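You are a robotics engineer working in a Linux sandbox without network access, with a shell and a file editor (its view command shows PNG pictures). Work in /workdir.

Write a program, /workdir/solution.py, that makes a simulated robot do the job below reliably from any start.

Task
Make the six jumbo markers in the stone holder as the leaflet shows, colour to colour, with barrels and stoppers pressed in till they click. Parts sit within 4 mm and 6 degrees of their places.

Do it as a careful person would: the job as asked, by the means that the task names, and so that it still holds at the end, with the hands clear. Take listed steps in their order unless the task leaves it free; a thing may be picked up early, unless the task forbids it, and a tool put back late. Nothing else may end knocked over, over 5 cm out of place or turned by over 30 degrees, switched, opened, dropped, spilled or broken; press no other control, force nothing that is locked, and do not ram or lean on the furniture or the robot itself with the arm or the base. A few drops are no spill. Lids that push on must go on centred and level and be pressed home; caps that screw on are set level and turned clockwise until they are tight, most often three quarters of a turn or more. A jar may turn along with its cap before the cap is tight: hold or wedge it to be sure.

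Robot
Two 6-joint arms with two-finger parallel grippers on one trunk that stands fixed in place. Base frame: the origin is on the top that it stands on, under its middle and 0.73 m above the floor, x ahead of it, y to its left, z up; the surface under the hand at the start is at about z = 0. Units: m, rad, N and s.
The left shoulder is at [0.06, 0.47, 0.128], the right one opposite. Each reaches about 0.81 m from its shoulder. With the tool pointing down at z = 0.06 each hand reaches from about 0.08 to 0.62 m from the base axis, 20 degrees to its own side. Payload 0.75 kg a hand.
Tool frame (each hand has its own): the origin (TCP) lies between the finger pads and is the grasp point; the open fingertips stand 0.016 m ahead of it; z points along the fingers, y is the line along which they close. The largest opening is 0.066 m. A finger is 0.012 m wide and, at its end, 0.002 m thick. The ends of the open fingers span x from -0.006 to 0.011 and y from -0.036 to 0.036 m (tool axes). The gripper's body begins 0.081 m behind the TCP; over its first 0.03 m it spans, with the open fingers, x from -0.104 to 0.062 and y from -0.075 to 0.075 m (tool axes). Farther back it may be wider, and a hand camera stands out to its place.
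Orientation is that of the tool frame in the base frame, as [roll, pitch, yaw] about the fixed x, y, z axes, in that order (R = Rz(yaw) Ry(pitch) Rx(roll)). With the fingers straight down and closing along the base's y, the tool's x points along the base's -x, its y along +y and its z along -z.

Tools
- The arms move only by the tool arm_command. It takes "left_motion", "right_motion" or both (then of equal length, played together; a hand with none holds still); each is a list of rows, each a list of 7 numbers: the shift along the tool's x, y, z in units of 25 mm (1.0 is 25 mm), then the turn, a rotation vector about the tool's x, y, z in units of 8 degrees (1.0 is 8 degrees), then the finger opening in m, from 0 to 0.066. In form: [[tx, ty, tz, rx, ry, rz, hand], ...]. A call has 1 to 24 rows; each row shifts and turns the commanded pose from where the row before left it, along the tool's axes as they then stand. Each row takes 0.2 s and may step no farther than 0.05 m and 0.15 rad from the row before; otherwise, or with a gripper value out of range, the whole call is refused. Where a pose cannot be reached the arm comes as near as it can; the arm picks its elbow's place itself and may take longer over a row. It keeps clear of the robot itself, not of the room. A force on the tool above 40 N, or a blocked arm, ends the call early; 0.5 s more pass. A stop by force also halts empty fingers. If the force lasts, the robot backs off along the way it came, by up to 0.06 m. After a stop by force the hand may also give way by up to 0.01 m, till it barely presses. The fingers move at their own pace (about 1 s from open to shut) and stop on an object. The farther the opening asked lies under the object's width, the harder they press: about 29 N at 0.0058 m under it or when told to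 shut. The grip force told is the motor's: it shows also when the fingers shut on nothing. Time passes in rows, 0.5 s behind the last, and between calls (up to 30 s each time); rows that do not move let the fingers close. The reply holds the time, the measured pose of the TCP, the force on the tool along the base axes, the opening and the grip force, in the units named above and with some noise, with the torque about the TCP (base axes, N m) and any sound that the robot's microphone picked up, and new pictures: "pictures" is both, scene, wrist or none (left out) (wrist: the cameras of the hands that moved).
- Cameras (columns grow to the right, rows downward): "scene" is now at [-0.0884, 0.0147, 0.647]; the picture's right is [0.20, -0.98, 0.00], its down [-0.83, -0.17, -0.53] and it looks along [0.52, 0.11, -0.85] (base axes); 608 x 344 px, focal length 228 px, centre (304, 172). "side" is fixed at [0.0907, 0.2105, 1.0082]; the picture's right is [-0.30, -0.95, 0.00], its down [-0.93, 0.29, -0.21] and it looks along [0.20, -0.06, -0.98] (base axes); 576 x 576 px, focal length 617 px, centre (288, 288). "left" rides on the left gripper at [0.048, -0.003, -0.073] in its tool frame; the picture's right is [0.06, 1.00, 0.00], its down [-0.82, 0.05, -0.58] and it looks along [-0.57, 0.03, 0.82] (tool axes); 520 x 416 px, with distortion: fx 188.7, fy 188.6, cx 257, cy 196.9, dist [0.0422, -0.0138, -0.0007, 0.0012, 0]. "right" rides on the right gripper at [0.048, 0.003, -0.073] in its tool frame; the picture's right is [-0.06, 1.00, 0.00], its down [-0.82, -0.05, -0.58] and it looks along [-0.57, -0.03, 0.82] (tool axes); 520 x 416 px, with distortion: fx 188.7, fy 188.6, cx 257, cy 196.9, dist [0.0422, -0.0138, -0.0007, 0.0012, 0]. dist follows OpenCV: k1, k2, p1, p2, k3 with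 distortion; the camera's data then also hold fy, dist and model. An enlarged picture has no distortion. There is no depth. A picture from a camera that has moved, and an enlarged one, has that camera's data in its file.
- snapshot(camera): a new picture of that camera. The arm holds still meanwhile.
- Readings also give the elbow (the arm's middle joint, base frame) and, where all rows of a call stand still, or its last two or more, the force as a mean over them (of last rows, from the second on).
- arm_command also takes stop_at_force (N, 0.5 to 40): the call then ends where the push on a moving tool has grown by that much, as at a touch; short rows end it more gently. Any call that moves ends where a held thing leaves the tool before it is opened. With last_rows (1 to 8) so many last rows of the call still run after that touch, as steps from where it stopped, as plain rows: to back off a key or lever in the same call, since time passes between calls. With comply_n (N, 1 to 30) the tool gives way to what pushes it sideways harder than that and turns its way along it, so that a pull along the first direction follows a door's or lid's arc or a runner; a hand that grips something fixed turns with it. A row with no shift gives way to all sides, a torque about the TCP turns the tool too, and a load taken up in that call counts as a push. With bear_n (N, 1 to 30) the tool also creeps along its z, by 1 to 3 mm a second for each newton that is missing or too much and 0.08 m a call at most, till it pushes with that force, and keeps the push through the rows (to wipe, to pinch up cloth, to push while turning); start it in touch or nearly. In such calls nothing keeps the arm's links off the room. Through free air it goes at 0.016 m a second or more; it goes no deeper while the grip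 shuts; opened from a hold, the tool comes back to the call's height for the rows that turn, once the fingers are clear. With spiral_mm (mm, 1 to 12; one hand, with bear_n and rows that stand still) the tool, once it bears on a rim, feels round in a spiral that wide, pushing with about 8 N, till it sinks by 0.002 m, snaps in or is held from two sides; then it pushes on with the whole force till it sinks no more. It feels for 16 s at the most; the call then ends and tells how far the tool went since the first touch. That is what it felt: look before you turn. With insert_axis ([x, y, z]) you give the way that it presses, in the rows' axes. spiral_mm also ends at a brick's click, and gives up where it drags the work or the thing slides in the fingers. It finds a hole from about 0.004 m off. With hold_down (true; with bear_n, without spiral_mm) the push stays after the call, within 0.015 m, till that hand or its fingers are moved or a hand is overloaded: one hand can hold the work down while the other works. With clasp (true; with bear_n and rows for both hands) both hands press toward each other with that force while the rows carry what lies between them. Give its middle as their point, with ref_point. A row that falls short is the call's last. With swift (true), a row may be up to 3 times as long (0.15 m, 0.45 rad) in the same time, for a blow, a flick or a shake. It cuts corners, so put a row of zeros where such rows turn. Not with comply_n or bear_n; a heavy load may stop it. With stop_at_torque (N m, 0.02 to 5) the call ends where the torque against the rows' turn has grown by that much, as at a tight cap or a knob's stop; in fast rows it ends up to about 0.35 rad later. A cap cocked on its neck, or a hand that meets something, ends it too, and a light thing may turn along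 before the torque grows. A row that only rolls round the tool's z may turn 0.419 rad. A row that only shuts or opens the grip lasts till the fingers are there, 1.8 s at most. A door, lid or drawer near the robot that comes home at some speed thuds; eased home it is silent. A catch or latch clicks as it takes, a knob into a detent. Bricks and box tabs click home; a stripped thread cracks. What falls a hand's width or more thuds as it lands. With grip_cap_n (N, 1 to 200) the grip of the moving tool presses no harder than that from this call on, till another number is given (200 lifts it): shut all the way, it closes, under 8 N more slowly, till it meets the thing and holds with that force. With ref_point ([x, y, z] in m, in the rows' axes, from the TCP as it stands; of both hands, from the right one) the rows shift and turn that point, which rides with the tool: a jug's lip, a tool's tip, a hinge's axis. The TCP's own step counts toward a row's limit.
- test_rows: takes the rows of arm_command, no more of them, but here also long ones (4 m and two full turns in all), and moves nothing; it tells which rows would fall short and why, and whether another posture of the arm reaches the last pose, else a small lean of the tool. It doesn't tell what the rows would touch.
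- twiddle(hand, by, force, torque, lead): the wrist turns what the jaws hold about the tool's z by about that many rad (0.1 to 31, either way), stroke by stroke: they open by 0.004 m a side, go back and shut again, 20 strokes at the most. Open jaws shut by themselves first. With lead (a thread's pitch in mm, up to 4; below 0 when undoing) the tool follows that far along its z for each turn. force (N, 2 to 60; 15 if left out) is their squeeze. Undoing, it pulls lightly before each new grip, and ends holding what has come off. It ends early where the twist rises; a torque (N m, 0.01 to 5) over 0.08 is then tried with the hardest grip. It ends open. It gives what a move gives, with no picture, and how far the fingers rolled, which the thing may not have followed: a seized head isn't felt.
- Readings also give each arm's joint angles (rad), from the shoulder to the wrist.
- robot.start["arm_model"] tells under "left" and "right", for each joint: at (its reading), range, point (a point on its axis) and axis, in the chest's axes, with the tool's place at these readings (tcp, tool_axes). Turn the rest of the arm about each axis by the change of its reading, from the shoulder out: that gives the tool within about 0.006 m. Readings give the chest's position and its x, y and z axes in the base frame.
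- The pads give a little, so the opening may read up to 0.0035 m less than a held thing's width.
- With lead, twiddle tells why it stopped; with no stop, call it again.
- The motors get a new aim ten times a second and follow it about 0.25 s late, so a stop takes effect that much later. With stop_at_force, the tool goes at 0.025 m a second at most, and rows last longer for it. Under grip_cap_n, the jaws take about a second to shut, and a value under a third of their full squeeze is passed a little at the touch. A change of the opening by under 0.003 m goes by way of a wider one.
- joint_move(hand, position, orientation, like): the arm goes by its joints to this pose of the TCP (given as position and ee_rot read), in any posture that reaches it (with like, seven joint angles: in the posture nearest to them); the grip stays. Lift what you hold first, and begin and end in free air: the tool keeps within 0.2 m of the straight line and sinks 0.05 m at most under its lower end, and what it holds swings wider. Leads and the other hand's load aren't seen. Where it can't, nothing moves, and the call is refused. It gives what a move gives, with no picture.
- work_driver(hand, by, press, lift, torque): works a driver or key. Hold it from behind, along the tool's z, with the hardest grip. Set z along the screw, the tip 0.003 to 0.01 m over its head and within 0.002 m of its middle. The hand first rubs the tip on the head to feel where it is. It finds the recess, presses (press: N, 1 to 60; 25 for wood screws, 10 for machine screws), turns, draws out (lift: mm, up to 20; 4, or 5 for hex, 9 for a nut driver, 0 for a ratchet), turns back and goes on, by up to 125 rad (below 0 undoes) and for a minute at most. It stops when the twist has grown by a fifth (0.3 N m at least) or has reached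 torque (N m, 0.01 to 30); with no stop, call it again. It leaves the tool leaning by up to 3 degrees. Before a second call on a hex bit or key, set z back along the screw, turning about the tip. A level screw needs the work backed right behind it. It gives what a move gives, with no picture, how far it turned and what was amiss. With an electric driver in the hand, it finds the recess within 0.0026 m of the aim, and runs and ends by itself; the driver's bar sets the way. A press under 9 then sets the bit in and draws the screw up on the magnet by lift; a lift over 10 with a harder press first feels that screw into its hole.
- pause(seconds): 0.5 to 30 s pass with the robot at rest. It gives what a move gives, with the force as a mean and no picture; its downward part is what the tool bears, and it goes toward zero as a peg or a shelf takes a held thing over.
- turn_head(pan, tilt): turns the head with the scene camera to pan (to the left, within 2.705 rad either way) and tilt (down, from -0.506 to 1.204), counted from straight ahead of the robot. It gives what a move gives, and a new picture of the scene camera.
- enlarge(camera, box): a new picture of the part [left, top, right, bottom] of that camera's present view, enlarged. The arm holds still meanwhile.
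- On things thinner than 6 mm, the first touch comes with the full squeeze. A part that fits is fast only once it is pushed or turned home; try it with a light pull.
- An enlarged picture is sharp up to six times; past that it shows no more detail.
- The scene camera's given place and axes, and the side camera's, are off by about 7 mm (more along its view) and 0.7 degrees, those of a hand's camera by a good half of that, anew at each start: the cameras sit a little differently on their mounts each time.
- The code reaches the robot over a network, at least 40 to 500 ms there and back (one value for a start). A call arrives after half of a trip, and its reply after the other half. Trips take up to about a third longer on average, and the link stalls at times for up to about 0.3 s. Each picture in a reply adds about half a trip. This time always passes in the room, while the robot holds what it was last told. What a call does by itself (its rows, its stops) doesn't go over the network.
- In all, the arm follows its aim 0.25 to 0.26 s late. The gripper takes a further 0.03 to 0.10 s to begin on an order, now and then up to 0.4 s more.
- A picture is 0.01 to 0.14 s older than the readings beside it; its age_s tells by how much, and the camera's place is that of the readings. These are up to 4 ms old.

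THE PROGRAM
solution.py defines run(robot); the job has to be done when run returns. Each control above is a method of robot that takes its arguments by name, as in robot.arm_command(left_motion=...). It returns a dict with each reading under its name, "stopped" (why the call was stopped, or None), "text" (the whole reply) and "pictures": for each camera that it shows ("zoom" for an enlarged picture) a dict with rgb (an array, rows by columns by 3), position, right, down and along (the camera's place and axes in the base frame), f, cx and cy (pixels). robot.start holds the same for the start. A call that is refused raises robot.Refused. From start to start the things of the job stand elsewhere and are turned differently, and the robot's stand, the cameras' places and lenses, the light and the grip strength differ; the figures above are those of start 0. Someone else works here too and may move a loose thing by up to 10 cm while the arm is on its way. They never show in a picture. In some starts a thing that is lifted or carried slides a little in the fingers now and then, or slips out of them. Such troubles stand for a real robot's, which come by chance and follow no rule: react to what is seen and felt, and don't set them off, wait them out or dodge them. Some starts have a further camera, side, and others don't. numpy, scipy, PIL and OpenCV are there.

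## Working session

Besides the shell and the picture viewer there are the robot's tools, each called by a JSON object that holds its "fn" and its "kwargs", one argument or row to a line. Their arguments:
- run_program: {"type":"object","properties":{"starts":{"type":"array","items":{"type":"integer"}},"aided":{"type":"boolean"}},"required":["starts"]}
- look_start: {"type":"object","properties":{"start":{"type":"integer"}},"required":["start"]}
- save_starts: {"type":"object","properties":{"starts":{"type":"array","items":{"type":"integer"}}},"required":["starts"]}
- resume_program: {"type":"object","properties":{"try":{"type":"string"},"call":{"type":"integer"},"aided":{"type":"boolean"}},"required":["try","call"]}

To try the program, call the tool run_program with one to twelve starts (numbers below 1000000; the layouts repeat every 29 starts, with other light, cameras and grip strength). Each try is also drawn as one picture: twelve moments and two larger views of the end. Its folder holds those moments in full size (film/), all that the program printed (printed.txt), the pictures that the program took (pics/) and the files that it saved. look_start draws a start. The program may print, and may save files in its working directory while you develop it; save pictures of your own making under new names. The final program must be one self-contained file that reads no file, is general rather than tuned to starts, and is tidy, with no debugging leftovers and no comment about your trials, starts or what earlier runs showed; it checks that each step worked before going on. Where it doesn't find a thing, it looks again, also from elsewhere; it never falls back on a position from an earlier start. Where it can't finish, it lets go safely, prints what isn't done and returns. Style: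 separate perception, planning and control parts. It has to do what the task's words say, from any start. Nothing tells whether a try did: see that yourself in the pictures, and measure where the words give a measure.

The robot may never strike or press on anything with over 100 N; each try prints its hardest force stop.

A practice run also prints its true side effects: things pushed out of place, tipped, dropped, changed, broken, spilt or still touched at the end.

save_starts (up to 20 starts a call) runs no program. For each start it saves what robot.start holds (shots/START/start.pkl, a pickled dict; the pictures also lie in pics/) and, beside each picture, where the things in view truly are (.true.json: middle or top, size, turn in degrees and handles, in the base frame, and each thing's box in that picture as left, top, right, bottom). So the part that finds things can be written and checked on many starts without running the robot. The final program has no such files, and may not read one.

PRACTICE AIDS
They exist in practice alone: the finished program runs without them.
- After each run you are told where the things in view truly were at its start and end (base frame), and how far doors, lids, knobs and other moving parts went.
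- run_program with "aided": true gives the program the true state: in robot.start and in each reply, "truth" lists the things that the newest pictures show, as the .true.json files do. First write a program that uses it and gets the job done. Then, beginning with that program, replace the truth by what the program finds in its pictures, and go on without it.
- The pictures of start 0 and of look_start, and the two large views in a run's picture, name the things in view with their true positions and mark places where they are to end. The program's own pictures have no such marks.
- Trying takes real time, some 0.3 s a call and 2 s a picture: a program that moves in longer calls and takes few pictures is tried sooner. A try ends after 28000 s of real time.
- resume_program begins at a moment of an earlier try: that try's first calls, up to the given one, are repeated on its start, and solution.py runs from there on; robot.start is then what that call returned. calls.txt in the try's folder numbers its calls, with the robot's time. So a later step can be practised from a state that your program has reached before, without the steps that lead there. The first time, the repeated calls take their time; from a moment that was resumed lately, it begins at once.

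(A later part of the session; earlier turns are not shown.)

```bash
cd /workdir; cat src/d1_survey.py src/d2_eye.py
```

```text
# ======================================================================================
# Perception: finding things anywhere in a picture
# ======================================================================================

WORK_AREA = np.array([(0.0, 0.35, 0.0), (0.0, -0.35, 0.0), (0.56, -0.42, 0.0), (0.56, 0.4, 0.0),
                      (0.45, 0.56, 0.14), (0.12, 0.56, 0.14)])
CELL = 0.0035
SIZE_TELLS = 0.2  # up to this distance, a part's size in the picture tells how far off it is
TABLE = np.stack(np.meshgrid(np.arange(-0.02, 0.66, CELL), np.arange(-0.55, 0.62, CELL), 0.0, indexing="ij"), -1)[:, :, 0]
HOLE = Shape("hole", 0.0, 0.0074, (Piece(((0.0074, 0.0), (0.0074, -0.0001)), DARK),))


def overview(robot):
    """A sharp picture of the work area, put together from four enlargements."""
    wide = View(robot.turn_head(pan=0.1, tilt=1.0)["pictures"]["scene"])
    corners, frame = wide.pixels(wide.stated, WORK_AREA), np.array([wide.width, wide.height])
    size = frame * min(0.5, (np.ptp(corners, axis=0) / frame).max() / 2)
    origin = np.clip((corners.min(0) + corners.max(0)) / 2 - size, 0, frame - 2 * size)
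    tiles = [[robot.enlarge(camera="scene", box=np.r_[origin + size * (i, j), origin + size * (i + 1, j + 1)].tolist())
              ["pictures"]["zoom"] for i in range(2)] for j in range(2)]
    return View(dict(tiles[0][0], rgb=np.vstack([np.hstack([tile["rgb"] for tile in row]) for row in tiles])))


class Survey:
    """Brings the world up to date with one picture, taken from a known camera pose."""

    def __init__(self, world, view, camera):
        self.world, self.view, self.camera = world, view, camera

    def update(self, held):
        """Find the blocks and all parts that are neither fitted nor held. What is hidden keeps its pose."""
        world = self.world
        if not self.find_holder():
            raise Trouble("the holder is not in sight")
        parts = [part for part in world.parts.values() if not part.fitted and part not in held]
        for shape, rack in world.racks.items():
            self.find_rack(rack, shape, [part for part in parts if part.shape is shape
                                         and (part.block is rack or not part.local)])
        if world.leaflet is None:
            world.leaflet = self.find_leaflet()
        world.bare_spots = self.find_bare_spots()
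        for part in parts:
            if not part.block:
                part.put(self.find_loose(part) or part.local)

    def at_height(self, point, height):
        """The point on the same line of sight at another height."""
        eye = self.camera.p
        return eye + (point - eye) * (height - eye[2]) / (point[2] - eye[2])

    def likeness(self, shape, top, spots):
        """For each paint and spot: how well a part standing there, with its top at that height, fits the picture."""
        outline = Outline(part_strokes(Part(shape, 0), Pose(), np.array([0.4, 0.0, 0.6]), 800.0))
        outline = outline[(outline.points[:, 2] > -0.05) & (outline.kinds == (DARK if shape is HOLE else 0))]
        outline = outline[::max(1, len(outline) // 16)]
        toward = unit((self.camera.p - spots) * LEVEL)
        across = np.cross(UP, toward)
        score = 0.0
        for sign in (1, -1):
            for x, y, z in outline.points - sign * 0.0025 * outline.outward:
                pixels = self.view.pixels(self.camera, spots * LEVEL + x * toward + y * across + (top + z) * UP)
                score += sign * self.view.lookup(self.view.paints, pixels, slice(None)) * self.view.inside(pixels)
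        return score / len(outline)

    # ---------------------------------------------------------------- holder and racks

    def search_block(self, block, maps):
        """The three poses in which a block's holes collect the most from these maps, one over the table for each hole."""
        best, yaws = np.full(TABLE.shape[:2], -np.inf), np.zeros(TABLE.shape[:2])
        for yaw in np.radians(np.arange(0, 360, 2.5)):
            steps = np.rint(block.holes @ turn(yaw * UP)[:2, :2].T / CELL).astype(int)
            total = sum(np.roll(layer, -step, (0, 1)) for layer, step in zip(maps, steps))
            yaws, best = np.where(total > best, yaw, yaws), np.maximum(total, best)
        if block.pose:
            best[norm(TABLE - block.pose.p, axis=-1) > 0.16] = -np.inf
        for other in self.world.blocks():
            if other is not block and other.size[1] > block.size[1]:  # a small rack's holes also match a large one's
                best[other.covers(TABLE)] = -np.inf
        poses = []
        for _ in range(3):
            cell = np.unravel_index(best.argmax(), best.shape)
            poses.append(on_table(*TABLE[cell][:2], yaws[cell]))
            best[norm(TABLE - TABLE[cell], axis=-1) < 0.015] = -np.inf
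        return poses

    def fit_block(self, block, pose):
        """Set a block down near this pose where its outline fits best; return the share of it that fits."""
        block.pose = pose
        things = self.world.with_parts(block)
        middle = pose.p + UP * np.mean([block.size[2]] + [part.local.p[2] for part in things[1:]])
        fit = fit_camera(self.view, self.camera, lambda camera: world_outline(self.view, camera, self.world, things),
                         (0.01, 0.01, 0.01, 0.01, 0.01, 0.05), (6, 4, 3, 2), middle)
        moved = self.camera @ fit.camera.inverse()
        block.pose = on_table(*self.at_height(moved(middle), middle[2])[:2], (moved @ pose).yaw)
        note("  block", block.name, block.pose.p, fit.count(), round(fit.share(), 2), len(things) - 1)  # DEV
        return fit.share() if fit.count() > 40 else 0.0

    def find_holder(self):
        holder, before = self.world.holder, self.world.holder.pose
        for colour in range(6):
            self.world.parts[CAP, colour].stand_in(holder, colour, FITTED_TOP[CAP])
        if before and self.fit_block(holder, before) > 0.65:
            return True
        maps = self.likeness(CAP, FITTED_TOP[CAP], TABLE)[:6]
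        for part in self.world.with_parts(holder)[1:]:
            if part.fitted and part.shape is not CAP:
                maps[part.colour] += self.likeness(part.shape, FITTED_TOP[part.shape], TABLE)[part.colour]
        found = self.fit_block(holder, self.search_block(holder, maps)[0]) > 0.4
        holder.pose = holder.pose if found else before
        return found

    def fill_rack(self, shape, parts, pose):
        """See which of these parts stand in which holes of their rack if it has this pose, and fit it."""
        rack = self.world.racks[shape]
        spots = pose(np.c_[rack.holes, np.zeros(len(rack.holes))]) + lattice((0.004, 0.002), (0.004, 0.002), (0, 1))[:, None]
        likeness = self.likeness(shape, RACKED_TOP[shape], spots).max(1)[[part.colour for part in parts]]
        for part in parts:
            part.put(None)
        for row, hole in zip(*linear_sum_assignment(-likeness)):
            if likeness[row, hole] > 0.4:
                parts[row].stand_in(rack, hole, RACKED_TOP[shape])
        return self.fit_block(rack, pose)

    def find_rack(self, rack, shape, parts):
        before = rack.pose
        if before and self.fill_rack(shape, parts, before) > 0.65:
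            return True
        layer = 0.7 * self.likeness(HOLE, rack.size[2], TABLE)[DARK]
        if parts:
            layer = np.maximum(layer, self.likeness(shape, RACKED_TOP[shape], TABLE)[[p.colour for p in parts]].max(0))
        pose = max(self.search_block(rack, [layer] * len(rack.holes)), key=lambda pose: self.fill_rack(shape, parts, pose))
        found = self.fill_rack(shape, parts, pose) > 0.4
        if not found:
            rack.pose = before
            for part in parts:
                part.put(None)
        return found

    # ---------------------------------------------------------------- loose parts

    def seeds(self, part, area):
        """Spots of the table or of a block's top where the part's paint shows and nothing known explains it."""
        cells = TABLE + part.shape.radius * UP
        pixels = self.view.pixels(self.camera, cells)
        paint = self.view.lookup(self.view.paints, pixels, part.colour) * self.view.shows(self.camera, cells)
        painted = paint > 0.2
        others = [(other.shape, other.pose) for other in self.world.located()
                  if other.colour == part.colour and other is not part]
        paint[painted] *= ~hidden(cells[painted], self.camera.p, others, swell=0.004)
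        blobs = cv2.blur(paint, (3, 3)) - cv2.blur(paint, (13, 13))
        blobs[~area] = 0
        for _ in range(4):
            if blobs.max() < 0.3:
                break
            point = cells.reshape(-1, 3)[blobs.argmax()]
            blobs[norm(cells - point, axis=-1) < 0.025] = 0
            yield point * LEVEL
            for block in self.world.blocks():
                above = self.at_height(point, point[2] + block.size[2])
                if block.covers(above):
                    yield above - point[2] * UP

    def guesses(self, part, spot):
        """The few ways of standing or lying near a spot that suit the part's paint best."""
        shape, scored = part.shape, []
        for axis in (*level_directions(24), *{BARREL: [-UP], CORE: [UP], STOPPER: [UP, -UP]}[shape]):
            pose = resting(shape, spot, axis)
            shifts = lattice((0.01, 0.002), (0.01, 0.002), (shape.length / 2, 0.002)) @ pose.R.T
            outline = part_outline(self.view, self.camera, part, pose)
            shift, score = best_shift(self.view, self.camera, outline, shifts[abs(shifts[:, 2]) < 0.001], 0.0015)
            scored.append((score + (axis[2] > 0.5), pose.shifted(shift)))
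        return [pose for _, pose in sorted(scored, key=lambda entry: -entry[0])[:5]]

    def try_pose(self, part, pose):
        """Fit a loose part from this pose on: the fit's merit and the pose."""
        view, camera = self.view, self.camera
        height = pose(part.shape.tip / 2)[2]
        shifts = lattice((0.0028, 0.0007), (0.0028, 0.0007), (0.0, 1.0)) @ attitude(pose.p - camera.p).T
        pose = pose.shifted(best_shift(view, camera, part_outline(view, camera, part, pose), shifts, 0.0008)[0])
        fitted, fit = fit_part(view, camera, part, pose, (0.005, 0.005, 0.005, 0.01, 0.01, 0.2), pose(part.shape.tip / 2),
                               lambda outline: visible(view, camera, self.world, outline, part))
        seen = len(fit.outline) / max(len(part_outline(view, camera, part, fitted)), 1)
        usual = np.interp(pose.axis[2], (-1, 0, 1), (-0.2, 0.0, 0.1))  # most stoppers stand on their plugs
        middle = fitted(part.shape.tip / 2)
        note("   loose", part.name, pose.p * 1000, pose.axis, fit.count(), round(fit.share(), 2), round(seen, 2), (middle[2] - height) * 1000)  # DEV
        if norm(middle - camera.p) > SIZE_TELLS:
            fitted = fitted.shifted(self.at_height(middle, height) - middle)
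        return (fit.share() * min(1.0, 0.4 + seen) + usual) * (fit.count() >= 12), fitted

    def find_loose(self, part, near=None):
        """The pose of a part that stands or lies about, or None. Unless it is sought near a spot, its doubted places count less."""
        area = ~self.world.behind_leaflet(TABLE)
        if near is not None:
            area &= norm((TABLE - near) * LEVEL, axis=-1) < 0.13
        tries = [self.try_pose(part, pose) for spot in self.seeds(part, area) for pose in self.guesses(part, spot)]
        if near is None:
            tries = [(merit - 0.2 * sum(norm(pose(part.shape.tip / 2) - spot) < 0.025 for spot in part.not_at), pose)
                     for merit, pose in tries]
        merit, pose = max(tries, key=lambda entry: entry[0], default=(0.0, None))
        note("  found", part.name, round(merit, 2), sorted([round(float(t[0]), 2) for t in tries])[::-1][:8])  # DEV
        return pose if merit > 0.6 else None

    # ---------------------------------------------------------------- surroundings

    def find_leaflet(self):
        """The ends of the foot of the leaflet, a large white sheet that stands behind the work."""
        pixels = self.view.pixels(self.camera, TABLE)
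        saturation, value = (self.view.lookup(image, pixels) for image in (self.view.saturation, self.view.value))
        shown = self.view.inside(pixels)
        white = shown & (saturation < 0.6 * np.median(saturation[shown])) & (value > 0.85 * np.median(value[shown]))
        white &= ~self.world.holder.covers(TABLE, 0.03) & (TABLE[..., 0] > 0.25) & (abs(TABLE[..., 1]) < 0.5)
        white = cv2.morphologyEx(white.astype(np.uint8), cv2.MORPH_CLOSE, np.ones((3, 3)))
        _, labels, stats, _ = cv2.connectedComponentsWithStats(cv2.morphologyEx(white, cv2.MORPH_OPEN, np.ones((5, 5))))
        if len(stats) < 2 or stats[1:, cv2.CC_STAT_AREA].max() * CELL ** 2 < 0.01:
            return None
        sheet = labels == 1 + stats[1:, cv2.CC_STAT_AREA].argmax()
        rim = cv2.convexHull(TABLE[sheet][:, :2].astype(np.float32))[:, 0].astype(float)
        sides = np.roll(rim, -1, 0) - rim
        foot = unit(sides[np.argmax(-sides[:, 1])])
        back = np.array([-foot[1], foot[0]])
        low = rim[rim @ back < (rim @ back).min() + 0.03] @ foot
        return np.array([np.r_[(rim @ back).min() * back + end * foot, 0.0] for end in (low.min(), low.max())])

    def find_bare_spots(self):
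        """Spots in front of the robot round which the picture shows nothing but the table's own colour."""
        pixels = self.view.pixels(self.camera, TABLE)
        colour = self.view.lookup(self.view.smooth, pixels)
        tint = colour / (colour.sum(-1, keepdims=True) + 1e-3)
        shown = self.view.inside(pixels)
        plain = shown & (norm(tint - np.median(tint[shown], axis=0), axis=-1) < 0.06)
        bare = cv2.erode(plain.astype(np.uint8), np.ones((21, 21)))
        return TABLE[::7, ::7][bare[::7, ::7] > 0]


# ======================================================================================
# Perception: a hand's camera
# ======================================================================================

class Eye:
    """Takes a hand's pictures and knows where its camera sits in the grip's frame."""

    def __init__(self, robot, side):
        self.robot, self.side, self.mount = robot, side, None

    def enlarged(self, zoom, top=0.0):
        raw = self.robot.start["pictures"][self.side]
        height, width = np.array(raw["rgb"].shape[:2]) / zoom
        box = [raw["cx"] - width / 2, top * height, raw["cx"] + width / 2, (top + 1) * height]
        return View(self.robot.enlarge(camera=self.side, box=[float(x) for x in box])["pictures"]["zoom"])

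    def calibrate(self, grip, opening):
        """Find the camera's place from the open fingertips; return whether they showed clearly."""
        view = self.enlarged(2.2, 0.4)
        fit = fit_mount(view, grip.inverse() @ view.stated, opening)
        self.mount = fit.camera
        shown_fit("mount", view, fit, self.mount.p * 1000)  # DEV
        return fit.share() > 0.75

    def look(self, world, grip, opening, zoom=1.8):
        view = self.enlarged(zoom)
        mask_fingers(view, self.mount, opening)
        return CloseLook(world, view, self.mount, grip)


class CloseLook:
    """What one picture from a hand's camera tells about the hand, the part in it and the things before it."""

    def __init__(self, world, view, mount, grip):
        self.world, self.view, self.mount = world, view, mount
        self.camera = grip @ mount
        self.held = []      # the shape in the fingers, with its pose in the grip's frame
        self.located = 0.0  # how surely a block has told where the camera is, from 0 to 1

    @property
    def grip(self):
        return self.camera @ self.mount.inverse()

    def hiding(self, camera):
        return [(shape, camera @ self.mount.inverse() @ in_hand) for shape, in_hand in self.held]

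    def block_outline(self, block, camera, but=None):
        things = [thing for thing in self.world.with_parts(block) if thing is not but]
        return world_outline(self.view, camera, self.world, things, self.hiding(camera))

    def locate(self, block, span, but=None):
        """Find the camera's true pose from a block that is within span of where it should show."""
        def outline_from(camera):
            return self.block_outline(block, camera, but)

        def plausible(fit):
            jump = self.grip.inverse() @ fit.camera @ self.mount.inverse()
            return norm(jump.p) < span + 0.003 and norm(rotvec_of(jump.R)) < 0.05 + 5 * span

        shifts = lattice((span, span / 12), (span, span / 12), (span / 2, span / 6))
        shift, _ = best_shift(self.view, self.camera, outline_from(self.camera), shifts)
        fits = [fit_camera(self.view, start, outline_from, (span / 2, span), (12, 8, 5, 3, 2, 2),
                           prior=self.camera, play=block.leaning)
                for start in [self.camera] + [self.camera.shifted(-shift)] * bool(norm(shift) > 0.002)]
        fit = max(fits, key=lambda fit: fit.worth() - 1000 * (not plausible(fit)))
        shown_fit("locate " + block.name, self.view, fit, (fit.camera.p - self.camera.p) * 1000, np.degrees(rotvec_of(fit.camera.R @ self.camera.R.T)), int(plausible(fit)))  # DEV
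        if plausible(fit) and fit.share() > 0.45 and fit.count() > 20 + 750 * span:
            self.camera, self.located = fit.camera, min(fit.count() / 200, 1.0)
        return self.located > 0

    def should_show(self, block):
        return len(self.block_outline(block, self.camera)) > 120

    def fit_near(self, part, pose, span, slack, foot=None):
        """Fit a part whose top is within span of this pose's. With a foot, it stands in a hole and leans about that point."""
        def shown(outline):
            return visible(self.view, self.camera, self.world, outline, part, self.hiding(self.camera))

        outline = part_outline(self.view, self.camera, part, pose)
        outline = outline[shown(outline) & (outline.points[:, 2] > pose.p[2] - 0.03)]
        shift, _ = best_shift(self.view, self.camera, outline, lattice((span, 0.001), (span, 0.001), (0.002, 0.002)), 0.0015)
        if foot is None:
            pivot, moved = pose(part.shape.tip / 2), pose.shifted(shift)
        else:
            pivot, moved = foot, pose.turned(turn_onto(pose.p - foot, pose.p + shift - foot), foot)
        fits = [fit_part(self.view, self.camera, part, start, slack, pivot, shown) for start in (pose, moved)]
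        return max(fits, key=lambda entry: entry[1].count())

    def fit_standing(self, part, pose, span):
        if part.hole is None:
            return self.fit_near(part, pose, span, (0.003, 0.003, 0.002, 0.01, 0.01, 0.1))
        foot = part.block.hole(part.hole, part.block.rim - FOOT)
        return self.fit_near(part, pose, span, (0.0006, 0.0006, 0.0002, 0.02, 0.02, 0.001), foot)

    def measure(self, part, span):
        """The true pose of a part that is within span of where it is thought to be, or None if it does not show there."""
        found, fit = self.fit_standing(part, part.pose, span)
        shown_fit("measure " + part.name, self.view, fit, (found.p - part.pose.p) * 1000, found.axis)  # DEV
        return found if fit.share() > 0.45 and fit.count() > 20 else None

    def shows_bore(self, host):
        """Whether nothing stands out of a cap or barrel."""
        _, fit = self.fit_standing(host, host.pose, 0.004)
        rim = fit.matched[fit.outline.kinds == DARK]
        note("  bore", host.name, rim.sum(), len(rim))  # DEV
        return rim.sum() > 0.6 * len(rim) + 2

    def measure_held(self, part, in_hand, settled):
        """A held part's pose in the grip's frame, or None if it does not show.

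        It may have slid or swung between the pads. The last pose only gives way to a clearly better one,
        the more so once it is settled: right over its hole, the part is hard to tell from what it goes into.
        """
        view, mount = self.view, self.mount

        def shown(outline):
            lost = against_own_paint(self.camera.p, outline.moved(self.grip), self.world.located(), 0.001)
            return view.shows(mount, outline.points) & ~(lost & settled)

        def fitted(pose, slack=(0.003, 0.001, 0.003, 0.01, 0.03 if part.shape is STOPPER else 0.06, 0.01)):
            return fit_part(view, mount, part, pose, slack, PINCH, shown)

        def worth(pose, fit):
            between_pads = norm(np.cross(pose.p - PINCH, pose.axis)) < part.shape.radius + 0.002
            return fit.worth() - 25 * angle_between(pose.axis, in_hand.axis) - 1000 * (not between_pads)

        def swung(angle):
            pose = in_hand.turned(turn([0.0, angle, 0.0]), PINCH)
            outline = part_outline(view, mount, part, pose)
            along = np.column_stack([np.cross([0.0, 1.0, 0.0], pose.axis), [0.0, 1.0, 0.0], pose.axis])
            shifts = lattice((0.006, 0.001), (0.0, 1.0), (0.016, 0.001)) @ along.T
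            shift, score = best_shift(view, mount, outline[shown(outline)], shifts, 0.001)
            return score, pose.shifted(shift)

        pose, fit = fitted(in_hand, (1e-5, 1e-4)) if settled else fitted(in_hand)
        shown_fit("held kept " + part.name, view, fit, pose.p * 1000, np.degrees(slant_of(pose)), pose(part.shape.tip) * 1000)  # DEV
        if fit.share() < (0.55 if settled else 0.85):
            bands = np.radians(np.arange(-50, 55, 3)).reshape(7, -1)
            tries = [fitted(max(map(swung, band), key=lambda entry: entry[0])[1]) for band in bands]
            moved, moved_fit = fitted(max(tries, key=lambda entry: worth(*entry))[0])
            shown_fit("held moved " + part.name, view, moved_fit, moved.p * 1000, np.degrees(slant_of(moved)), moved(part.shape.tip) * 1000)  # DEV
            if worth(moved, moved_fit) > worth(pose, fit) + 6:
                pose, fit = moved, moved_fit
        if fit.merit() < 0.35:
            return None
        self.held = [(part.shape, pose)]
        silhouette = cv2.convexHull(view.pixels(mount, fit.outline.points).astype(np.int32))
        cv2.fillConvexPoly(view.paints[part.colour], silhouette, 0.0)  # so that it is not taken for its cap or barrel
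        return pose

    def shows_core(self, barrel):
        """Whether a barrel holds its core: the core's top is lighter than the wall above it, an empty bore darker."""
        pose = self.measure(barrel, 0.004) or barrel.pose
        eye, mouth = pose.inverse()(self.camera.p), lattice((0.0056, 0.0004), (0.0056, 0.0004), (0.0, 1.0))
        mouth = mouth[norm(mouth, axis=1) < 0.0056]
        off_axis = norm((mouth + (mouth - eye) * (FITTED_TOP[BARREL] - FITTED_TOP[CORE]) / eye[2]) * LEVEL, axis=1)
        light = self.view.lookup(self.view.value, self.view.pixels(self.camera, pose(mouth)))
        top, wall = light[off_axis < 0.0055], light[(off_axis > 0.0072) & (off_axis < 0.0105)]
        note("  core?", len(top), len(wall), np.median(top) / np.median(wall))  # DEV
        return min(len(top), len(wall)) > 10 and bool(np.median(top) > 0.9 * np.median(wall))

    def search_seat(self, part):
        """The pose of a part that stands loosely in its own cap or barrel, or None."""
        seat, tries = self.world.final_seat(part), []
        for depth in np.arange(seat.depth, 0.0, -0.003):
            pose = seat.pose.shifted((seat.depth - depth) * seat.pose.axis)
            tries.append(self.fit_near(part, pose, 0.15 * part.shape.length, (0.0006, 0.0006, 0.002, 0.1, 0.1, 0.001),
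                                       seat.host.pose.p))
        pose, fit = max(tries, key=lambda entry: entry[1].merit())
        shown_fit("in seat " + part.name, self.view, fit, (pose.p - seat.pose.p) * 1000, pose.axis)  # DEV
        return pose if fit.merit() > 0.6 else None

    def search(self, part, near=None):
        return Survey(self.world, self.view, self.camera).find_loose(part, near)
```

```bash
cd /workdir; cat src/c_vision.py; cat dev/dbg.py
```

```text
# ======================================================================================
# Perception: fitting outlines to pictures
# ======================================================================================

# Colours as shares of red, green and blue. Shade and sheen move a paint along the line to the table's wood.
WOOD = np.array([0.43, 0.34, 0.23], np.float32)
PAINTS = np.array([(0.76, 0.14, 0.10), (0.66, 0.29, 0.05), (0.53, 0.44, 0.03),
                   (0.19, 0.59, 0.22), (0.14, 0.26, 0.60), (0.37, 0.16, 0.47)], np.float32)
HUES = unit(PAINTS - WOOD)
NARROW = np.array([2.0, 2.0, 2.0, 0.7, 1.5, 1.0], np.float32)     # how much a step aside of that line counts
FAINTEST = np.array([0.13, 0.13, 0.11, 0.10, 0.22, 0.11], np.float32)  # the least tint of a painted pixel
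EDGE_NOISE = 0.5  # pixels
EDGE_VOTES = 80   # neighbouring edge points err alike, so an outline counts as so many of them at most


def soft(x, width):
    return np.clip(x / width + 0.5, 0.0, 1.0)


def shares(rgb):
    return (rgb + 0.01 * WOOD) / (rgb.sum(-1, keepdims=True) + 0.01)


def tint(rgb, paint):
    """How far a colour lies from the wood's toward a paint's."""
    away = shares(rgb) - WOOD
    along = (away * HUES[paint]).sum(-1)
    return np.maximum(along - NARROW[paint] * np.sqrt(np.maximum((away ** 2).sum(-1) - along ** 2, 0.0)), -0.03)


def white_balanced(rgb):
    """The picture with the table's wood brought to its usual colour."""
    colours = shares(rgb[::6, ::6].reshape(-1, 3))
    wooden = colours[(norm(colours - WOOD, axis=1) < 0.085) & (rgb[::6, ::6].max(-1).ravel() > 0.25)]
    return rgb * np.clip(WOOD / np.median(np.vstack([wooden, WOOD]), axis=0), 0.88, 1.12)


class View:
    """An undistorted picture, its camera as stated, and where it shows each paint and where it is dark."""

    def __init__(self, picture):
        self.rgb = white_balanced(picture["rgb"].astype(np.float32) / 255)
        self.height, self.width = self.rgb.shape[:2]
        self.f = picture["f"]
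        self.centre = np.array([picture["cx"], picture["cy"]]) - 0.5
        axes = np.column_stack([picture["right"], picture["down"], picture["along"]])
        self.stated = Pose(picture["position"], Rotation.from_matrix(axes).as_matrix())
        self.smooth = cv2.GaussianBlur(self.rgb, (0, 0), 0.7)
        _, self.saturation, self.value = cv2.split(cv2.cvtColor(self.smooth, cv2.COLOR_RGB2HSV))
        layers = [soft(tint(self.smooth, paint) - FAINTEST[paint], 0.06) * soft(self.value - 0.055, 0.03)
                  for paint in range(6)]
        layers.append(soft(0.55 - self.value / np.median(self.value), 0.2))
        self.paints = np.array([cv2.blur(layer.astype(np.float32), (3, 3)) for layer in layers])
        self.masked = np.zeros(self.rgb.shape[:2], np.uint8)  # pixels that the fingers cover

    def pixels(self, camera, points):
        local = (points - camera.p) @ camera.R
        return local[..., :2] / np.maximum(local[..., 2:], 1e-3) * self.f + self.centre

    def inside(self, pixels, margin=3):
        return ((pixels > margin) & (pixels < np.array([self.width, self.height]) - 1 - margin)).all(-1)

    def lookup(self, image, pixels, layer=None):
        column = np.clip(np.rint(pixels[..., 0]), 0, self.width - 1).astype(int)
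        row = np.clip(np.rint(pixels[..., 1]), 0, self.height - 1).astype(int)
        return image[row, column] if layer is None else image[layer, row, column]

    def shows(self, camera, points):
        pixels = self.pixels(camera, points)
        ahead = (points - camera.p) @ camera.axis > 0.02
        return ahead & self.inside(pixels) & (self.lookup(self.masked, pixels) == 0)


class Outline:
    """Points on expected edges, with their tangents, outward directions and kinds."""

    def __init__(self, strokes=()):
        strokes = [s for s in strokes if len(s[0])]
        self.points, self.tangents, self.outward = (
            np.vstack([s[i] for s in strokes]) if strokes else np.zeros((0, 3)) for i in range(3))
        self.kinds = np.repeat([s[3] for s in strokes], [len(s[0]) for s in strokes]).astype(int)

    def __len__(self):
        return len(self.points)

    def __getitem__(self, which):
        chosen = Outline()
        for name, values in vars(self).items():
            setattr(chosen, name, values[which])
        return chosen

    def moved(self, pose):
        moved = self[:]
        moved.points, moved.tangents, moved.outward = pose(self.points), self.tangents @ pose.R.T, self.outward @ pose.R.T
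        return moved


def arc(centre, e1, e2, radius, start, end, count):
    angles = (start + (np.arange(count) + 0.5) / max(count, 1) * (end - start))[:, None]
    radial = np.cos(angles) * e1 + np.sin(angles) * e2
    return centre + radius * radial, np.cos(angles) * e2 - np.sin(angles) * e1, radial


def segment(a, b, outward, count):
    steps = ((np.arange(count) + 0.5) / max(count, 1))[:, None]
    return a + steps * (b - a), np.tile(unit(b - a), (count, 1)), np.tile(outward, (count, 1))


def part_strokes(part, pose, eye, f):
    """The silhouette of a part seen from eye, and the rim of its bore."""
    axis, toward = pose.axis, eye - pose.p
    eye_height = toward @ axis
    eye_radius = max(norm(toward - eye_height * axis), 1e-6)
    e1 = unit(toward - eye_height * axis)
    e2 = np.cross(axis, e1)
    density = min(f / norm(toward) / 3.0, 900.0)
    strokes = []
    # Seen from close by, the shaded plug of a standing stopper is lost beside the bright rim of its head.
    in_shade = part.shape is STOPPER and axis[2] > 0.9 and norm(toward) < 0.35
    for piece in part.shape.pieces[:1 if in_shade else None]:
        kind = part.colour if piece.look == OWN else piece.look
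        corners = piece.corners
        limits = [np.pi if eye_height > corners[0][1] else 0.0]  # each face shows up to this angle
        for (r0, z0), (r1, z1) in zip(corners, corners[1:]):
            slope = (r1 - r0) / (z0 - z1)
            limit = np.arccos(np.clip((r0 - slope * (eye_height - z0)) / eye_radius, -1, 1))
            limits.append(limit)
            if 0.2 < limit < np.pi - 0.2:
                seen = (z0 - z1) * eye_radius / norm(toward - axis * (z0 + z1) / 2)
                for side in (1, -1):
                    radial = np.cos(limit) * e1 + side * np.sin(limit) * e2
                    strokes.append((*segment(pose.p + r0 * radial + z0 * axis, pose.p + r1 * radial + z1 * axis,
                                             radial, int(min(seen * density, 45))), kind))
        limits.append(np.pi if eye_height < corners[-1][1] else 0.0)
        for i, (radius, height) in enumerate(corners):
            if (i == 0 and not piece.ends[0]) or (i == len(corners) - 1 and not piece.ends[1]):
                continue
            count = int(round(abs(limits[i] - limits[i + 1]) * max(radius * density, 3.0)))
            for side in (1, -1):
                strokes.append((*arc(pose.p + height * axis, e1, side * e2, radius,
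                                     limits[i], limits[i + 1], count), kind))
    if part.shape.bore and eye_height > 0.25 * eye_radius:
        count = max(12, int(2 * np.pi * part.shape.bore * density))
        strokes.append((*arc(pose.p, e1, e2, part.shape.bore, 0, 2 * np.pi, count), DARK))
    return strokes


def block_strokes(block, free_holes, eye):
    """The far edges of the grey holder, or a wooden rack's empty holes and the top edges of its shaded sides."""
    pose, wooden = block.pose, block.hole_radius > 0
    strokes = [(*arc(block.hole(i), pose.R[:, 0], pose.R[:, 1], block.hole_radius, 0, 2 * np.pi, 16), DARK)
               for i in free_holes if wooden]
    corners = pose(np.array([(-1, -1, 2), (1, -1, 2), (1, 1, 2), (-1, 1, 2)]) * block.size / 2)
    for a, b in zip(corners, np.roll(corners, -1, 0)):
        outward = unit(np.cross(b - a, UP))
        if wooden and (eye - a) @ outward > 0.35 * (eye - a)[2]:
            strokes.append((*segment(a, b, -outward, int(norm(b - a) / 0.006)), DARK))
        elif not wooden and (eye - a) @ outward < 0:
            strokes.append((*segment(a, b, outward, int(norm(b - a) / 0.005)), PALE))
    return strokes


def finger_strokes(opening):
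    """The edges of both fingertips in the grip's frame."""
    strokes = []
    for side in (-1, 1):
        near, far, back, outer, outer_back = (
            np.array([x, side * (opening / 2 + y), TIP + z]) for x, y, z in (
                (0.0048, 0.0, 0.0), (-0.0048, 0.0, 0.0), (-0.0130, 0.0022, -0.02),
                (0.0048, 0.0015, 0.0), (0.0085, 0.0108, -0.02)))
        inward = np.array([0.0, -side, 0.0])
        strokes += [(*segment(near, far, inward, 12), DARK), (*segment(far, back, inward, 20), DARK),
                    (*segment(outer, outer_back, UP - inward, 24), DARK)]
    return strokes


def mask_fingers(view, mount, opening):
    """Mark the pixels that the fingers cover; mount is the camera's pose in the grip's frame."""
    for side in (-1, 1):
        corners = np.array([(x, side * (opening / 2 + y), TIP + z) for x, y, z in (
            (0.006, -0.001, 0.001), (-0.006, -0.001, 0.001), (0.006, 0.003, 0.001), (-0.03, 0.003, -0.06),
            (0.017, 0.032, -0.055), (0.017, 0.09, -0.055), (-0.03, 0.09, -0.06))])
        cv2.fillConvexPoly(view.masked, cv2.convexHull(view.pixels(mount, corners).astype(np.int32)), 1)


def hidden(points, eye, solids, blocks=(), swell=0.0):
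    """Which points lie behind or within the blocks or the (shape, pose) solids, swollen by so much."""
    covered = np.zeros(len(points), bool)
    for shape, pose in solids:
        start = (eye - pose.p) @ pose.R
        rays = (points - eye) @ pose.R
        for piece in shape.pieces:
            radius = max(r for r, _ in piece.corners) - 0.0004 + swell
            top, bottom = piece.corners[0][1] - 0.0015 + swell, piece.corners[-1][1] + 0.001 - swell
            a = np.maximum((rays[:, :2] ** 2).sum(1), 1e-12)
            b = rays[:, :2] @ start[:2]
            root = np.sqrt(np.maximum(b * b - a * (start[:2] @ start[:2] - radius ** 2), 0.0))
            levels = (np.array([[top], [bottom]]) - start[2]) / (rays[:, 2] + 1e-12)
            enter = np.maximum((-b - root) / a, levels.min(0))
            leave = np.minimum((-b + root) / a, levels.max(0))
            covered |= (enter < leave) & (enter < 1.0) & (leave > 0.0)
    for block in blocks:
        half = np.array(block.size) / 2
        start = (eye - block.pose.p) @ block.pose.R - UP * half[2]
        rays = (points - eye) @ block.pose.R + 1e-12
        faces = np.array([(half - 0.0005 - start) / rays, (0.0005 - half - start) / rays])
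        enter, leave = faces.min(0).max(1), faces.max(0).min(1)
        covered |= (enter < leave) & (enter < 1.0) & (leave > 0.0)
    return covered


def sample(image, pixels):
    pixels = pixels.astype(np.float32)
    return cv2.remap(image, pixels[..., 0], pixels[..., 1], cv2.INTER_LINEAR, borderMode=cv2.BORDER_REPLICATE)


def find_edges(view, camera, outline, reach):
    """Search across each outline point for its edge: the pixel found, the normal and whether it was found."""
    expected = view.pixels(camera, outline.points)
    along = view.pixels(camera, outline.points + 1e-4 * outline.tangents) - expected
    normals = np.c_[-along[:, 1], along[:, 0]] / (norm(along, axis=1, keepdims=True) + 1e-12)
    outward = view.pixels(camera, outline.points + 1e-4 * outline.outward) - expected
    normals *= np.where((normals * outward).sum(1, keepdims=True) < 0, -1.0, 1.0)
    offsets = np.arange(-reach - 5, reach + 5.01, 0.5)
    rungs = expected[:, None] + offsets[None, :, None] * normals[:, None]
    colours, smooth = sample(view.rgb, rungs), sample(view.smooth, rungs)
    _, saturation, value = cv2.split(cv2.cvtColor(smooth, cv2.COLOR_RGB2HSV))
    kinds = outline.kinds[:, None]
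    painted = tint(smooth, np.minimum(kinds, 5)) * soft(value - 0.045, 0.03)
    likeness = np.select([kinds == DARK, kinds == PALE], [-np.log(value + 0.05) / 0.35, -saturation / 0.35], painted / 0.08)

    middle = np.arange(10, len(offsets) - 10)
    before, after = colours[:, middle - 2], colours[:, middle + 2]
    contrast = norm(after - before, axis=2) / (norm(after + before, axis=2) / 2 + 0.08)
    fitting = np.maximum(likeness[:, middle - 5], likeness[:, middle - 10]) - likeness[:, middle + 5]
    score = np.minimum(fitting, 1) * (fitting > 0.4) * contrast * np.exp(-0.5 * (offsets[middle] / reach) ** 2)
    best = middle[score.argmax(1)]

    rows, window = np.arange(len(best))[:, None], best[:, None] + np.arange(-4, 5)
    profile = colours[rows, window]
    slopes = np.einsum("ijk,ik->ij", np.diff(profile, axis=1), profile[:, -1] - profile[:, 0])
    slopes = np.maximum(slopes - 0.15 * slopes.max(1, keepdims=True), 0)
    shift = offsets[best] + slopes @ (np.arange(-4, 4) + 0.5) * 0.5 / (slopes.sum(1) + 1e-9)
    found = expected + shift[:, None] * normals
    return found, normals, (score.max(1) > 0.04) & view.inside(found)


@dataclass
class Fit:
    """A camera pose that lays an outline on a picture's edges."""
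    camera: Pose
    outline: Outline
    matched: np.ndarray      # per outline point: its edge was found where the pose puts it

    def count(self):
        return int(self.matched.sum())

    def share(self):
        return self.count() / max(len(self.outline), 1)

    def merit(self):
        """The share, made less where it rests on few points."""
        return self.count() / (len(self.outline) + 6)

    def worth(self):
        """The points that match, less most of those that do not."""
        return self.count() - 0.7 * (len(self.outline) - self.count())


def rigid(points):
    return np.zeros((len(points), 3, 0))


def fit_camera(view, camera, outline_from, slack, reaches, pivot=None, prior=None, play=rigid):
    """Move the camera until outline_from(camera) lies on the picture's edges, sought within each reach in turn.

    slack is how far (m, then rad about the pivot) the result is expected to lie from the prior pose.
    play(points) gives further ways in which the points may have moved, each by as much as is to be expected.
    """
    prior = prior or camera
    pivot = camera.p if pivot is None else pivot
    played = np.zeros(play(np.zeros((1, 3))).shape[2])
    stiffness = np.r_[1.0 / np.repeat(slack, 6 // len(slack)) ** 2, np.ones(len(played))]
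    for reach in reaches:
        outline = outline_from(camera)
        if len(outline) < 8:
            return Fit(camera, outline, np.zeros(len(outline), bool))
        ways = play(outline.points)
        outline.points = outline.points + ways @ played
        found, normals, valid = find_edges(view, camera, outline, reach)
        for _ in range(4):
            misses = ((found - view.pixels(camera, outline.points)) * normals).sum(1)
            local = (outline.points - camera.p) @ camera.R
            gradient = np.c_[normals, -(normals * local[:, :2]).sum(1) / local[:, 2]] * view.f / local[:, 2:]
            gradient = gradient @ camera.R.T
            jacobian = np.c_[-gradient, np.cross(gradient, outline.points - pivot), np.einsum("ij,ijk->ik", gradient, ways)]
            weights = valid / (1 + (misses / (0.3 * reach)) ** 2) * min(1.0, EDGE_VOTES / len(outline)) / EDGE_NOISE ** 2
            back = prior @ camera.inverse()
            pull = np.r_[back(pivot) - pivot, rotvec_of(back.R), -played]
            normal = jacobian.T @ (jacobian * weights[:, None]) + np.diag(stiffness)
            step = np.linalg.solve(normal, jacobian.T @ (weights * misses) + stiffness * pull)
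            camera = camera.turned(turn(step[3:6]), pivot).shifted(step[:3])
            outline.points, played = outline.points + ways @ step[6:], played + step[6:]
    return Fit(camera, outline, valid & (np.abs(misses) < 1.0))


def best_shift(view, camera, outline, shifts, depth=0.003):
    """Of these shifts of an outline, the one that leaves most paint inside and least outside; and its score."""
    painted = outline.kinds < DARK
    outline = outline[painted if painted.any() else outline.kinds == DARK]
    outline = outline[::max(1, len(outline) // 100)]
    if not len(outline):
        return np.zeros(3), 0.0
    score = -0.2 * norm(shifts, axis=1)
    for sign in (1, -1):
        pixels = view.pixels(camera, (outline.points - sign * depth * outline.outward)[None] + shifts[:, None])
        score += sign * (view.lookup(view.paints, pixels, outline.kinds[None]) * view.inside(pixels)).mean(1)
    return shifts[score.argmax()], score.max()


def solids_of(parts):
    return [(part.shape, part.pose) for part in parts]


def against_own_paint(eye, outline, parts, swell=0.0):
    """Which points of an outline have one of these parts, in their own colour, right behind them."""
    beyond = eye + 3 * (outline.points + 0.001 * outline.outward - eye)
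    lost = np.zeros(len(outline), bool)
    for colour in set(outline.kinds):
        painted = outline.kinds == colour
        lost[painted] = hidden(beyond[painted], eye, solids_of(part for part in parts if part.colour == colour), swell=swell)
    return lost


def visible(view, camera, world, outline, but=None, also_hiding=()):
    """Which points of an outline the picture shows: not hidden, and not set against their own paint."""
    parts = [part for part in world.located() if part is not but]
    return (view.shows(camera, outline.points) & ~against_own_paint(camera.p, outline, parts)
            & ~hidden(outline.points, camera.p, solids_of(parts) + list(also_hiding), world.blocks()))


def world_outline(view, camera, world, things, also_hiding=()):
    """The visible outline of these parts and blocks."""
    strokes = []
    for thing in things:
        if isinstance(thing, Block):
            strokes += block_strokes(thing, world.free_holes(thing), camera.p)
        elif view.inside(view.pixels(camera, thing.pose.p), -250):
            strokes += part_strokes(thing, thing.pose, camera.p, view.f)
    outline = Outline(strokes)
    outline = outline[view.shows(camera, outline.points)]
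    return outline[visible(view, camera, world, outline, None, also_hiding)]


def part_outline(view, camera, part, pose):
    """A part's outline as far as it lies in the picture and the part itself does not hide it."""
    outline = Outline(part_strokes(part, pose, camera.p, view.f))
    return outline[view.inside(view.pixels(camera, outline.points))
                   & ~hidden(outline.points, camera.p, [(part.shape, pose)])]


def fit_mount(view, stated, opening):
    """The camera's pose in the grip's frame, from the fingertips in its picture."""
    outline = Outline(finger_strokes(opening))
    shifts = lattice((0.016, 0.001), (0.012, 0.001), (0.018, 0.002))
    light = np.log(view.value + 0.03)
    few = outline[::3]
    outside, inside = (view.lookup(light, view.pixels(stated, (few.points + d * few.outward)[None] - shifts[:, None]))
                       for d in (0.001, -0.001))
    start = stated.shifted(shifts[np.argmax(np.clip(outside - inside, -1, 0.7).sum(1))])
    return fit_camera(view, start, lambda camera: outline[view.shows(camera, outline.points)],
                      (0.02, 0.002), (6, 4, 3, 2))


def fit_part(view, camera, part, pose, slack, pivot, shown):
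    """Fit one part's pose, starting from pose, to those of its outline's points that shown(outline) lets through."""
    def outline_from(moved):
        outline = part_outline(view, moved, part, pose)
        return outline[shown(outline.moved(camera @ moved.inverse()))]

    reaches = np.clip(np.rint(np.array([0.003, 0.002, 0.001, 0.0, 0.0]) * view.f / norm(pose.p - camera.p)), 2, 10)
    fit = fit_camera(view, camera, outline_from, slack, reaches, pivot)
    moved = camera @ fit.camera.inverse() @ pose
    return Pose(moved.p, attitude(moved.axis)), fit
import pickle, traceback
from PIL import Image
np.set_printoptions(precision=2, suppress=True, linewidth=200)
LOG=[]; PICS={}; VERB=[1]
LINES=[]; DUMPS=[]; CALLS=[0]
class watched:
    def __init__(s,robot): s._r=robot
    def __getattr__(s,n):
        a=getattr(s._r,n)
        if n in('start','Refused') or not callable(a): return a
        def f(**kw):
            CALLS[0]+=1; return a(**kw)
        return f
def trace(arm,rows,r):
    extra=[l for l in r['text'].split('\n') if not l.startswith(('time','left_','right_','chest','head','left joints','right joints'))]
    LINES.append(f"      [{arm.side[0]} #{CALLS[0]} t={r['time']:.1f} n={len(rows)} p={arm.tool.p*1000} e={(arm.tool.p-arm.aim.p)*1000} a={np.degrees(norm(rotvec_of(arm.tool.R@arm.aim.R.T))):.1f} f={arm.force} w={arm.opening*1000:.1f}] {r['stopped'] or ''} {' '.join(extra)}")
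def note(*a): LINES.append(' '.join(str(x) for x in a))
def P_(p): return None if p is None else (p.p,p.R)
def dump_world(w):
    return dict(blocks={b.name:P_(b.pose) for b in (w.holder,*w.racks.values())},leaflet=w.leaflet,bare=w.bare_spots,
      parts={p.name:(p.block.name if p.block else None,p.hole,P_(p.local),p.fitted,p.not_at) for p in w.parts.values()})
def load_world(d):
    w=World(); B={b.name:b for b in (w.holder,*w.racks.values())}; Q=lambda x:None if x is None else Pose(*x)
    for n,b in B.items(): b.pose=Q(d['blocks'][n])
    w.leaflet,w.bare_spots=d['leaflet'],d['bare']; w.named=dict(B)
    for p in w.parts.values():
        b,p.hole,l,p.fitted,p.not_at=d['parts'][p.name]; p.block=B.get(b); p.local=Q(l); w.named[p.name]=p
    return w
def dump_look(h,look,block,span,settled):
    LINES.append(f'  LOOK #{CALLS[0]} {h.side} span {span}')
    DUMPS.append(dict(kind='look',call=CALLS[0],world=dump_world(h.world),grip=P_(look.grip),mount=P_(look.mount),opening=h.arm.opening,held=h.held.name if h.held else None,in_hand=P_(h.in_hand),block=block.name if block else None,span=span,settled=settled,fits=[],side=h.side,offset=h.arm.linkage.offset,git=P_(h.arm.linkage.grip_in_tool),shoulder=h.arm.linkage.shoulder))
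def dump_survey(job,view):
    LINES.append(f'SURVEY #{CALLS[0]}')
    DUMPS.append(dict(kind='survey',call=CALLS[0],world=dump_world(job.world),held=[h.held.name for h in job.hands.values() if h.held],fits=[]))
def shown_fit(name,view,fit,*a):
    note('   ',name,fit.count(),round(fit.share(),2),*[np.round(x,2) for x in a])
    if DUMPS: DUMPS[-1]['fits'].append((CALLS[0],name,view.pixels(fit.camera,fit.outline.points).astype(np.float32),fit.matched))
def keep(name,pic,**kw):
    PICS[name]=dict(pic,**kw); Image.fromarray(pic['rgb']).save(name+'.png')
def saveall(): open('trace.txt','w').write('\n'.join(LINES)+'\n'); pickle.dump(DUMPS,open('dumps.pkl','wb'))
def draw(view,fits,k=2):
    im=cv2.resize(np.clip(view.rgb*255,0,255).astype(np.uint8),None,fx=k,fy=k,interpolation=cv2.INTER_CUBIC)
    for f in fits:
        for u,m in zip(view.pixels(f.camera,f.outline.points),f.matched):
            if np.abs(u).max()<1e4: cv2.circle(im,tuple(((u+0.5)*k).astype(int)),1,(255,255,255) if m else (255,0,255),-1)
    return im
def toolR(head,tilt):
    c,s=np.cos(head),np.sin(head); z=np.array([c*np.sin(tilt),s*np.sin(tilt),-np.cos(tilt)]); y=np.array([-s,c,0]); return np.column_stack([np.cross(y,z),y,z])
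def truth_world(truth):
    w=World(); T={t['name']:t for t in truth}; h=T['stone marker holder']
    w.holder.pose=on_table(*h['centre'][:2],np.radians(h['yaw']))
    for c in range(6): w.parts[CAP,c].stand_in(w.holder,c,FITTED_TOP[CAP])
    for shape,nm,slots in ((BARREL,'marker barrel',{4:3,0:4,2:5,1:0,5:1,3:2}),(CORE,'ink core',{2:6,4:7,0:8,5:9,3:10,1:11})):
        rack=w.racks[shape]; est=[]
        for c,i in slots.items():
            t=T.get(f'{COLOURS[c]} {nm}')
            if t: yaw=np.radians(t['yaw']); est.append(np.array(t['centre'][:2])-turn(UP*yaw)[:2,:2]@rack.holes[i])
            w.parts[shape,c].stand_in(rack,i,RACKED_TOP[shape])
        rack.pose=on_table(*np.mean(est,0),yaw)
    for c in range(6):
        t=T.get(f'{COLOURS[c]} end stopper')
        if t: w.parts[STOPPER,c].local=Pose([*t['centre'][:2],0.021])
    return w
def saved_truth(s):
    import json,glob; T={}
    for f in glob.glob(f'/workdir/shots/{s}/pics/*.true.json'):
        j=json.load(open(f)); j=j['things'] if isinstance(j,dict) else j
        for t in j: T[t['name']]=t
    return list(T.values())
TROUBLES=[0]; MAXT=[16]
class DevLimit(BaseException): pass
def dev_limit():
    TROUBLES[0]+=1
    if TROUBLES[0]>=MAXT[0]: raise DevLimit
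_run=run
def run(robot):
    TROUBLES[0]=0; CALLS[0]=0; LINES.clear(); DUMPS.clear()
    try: _run(robot)
    except DevLimit: print('dev limit')
```

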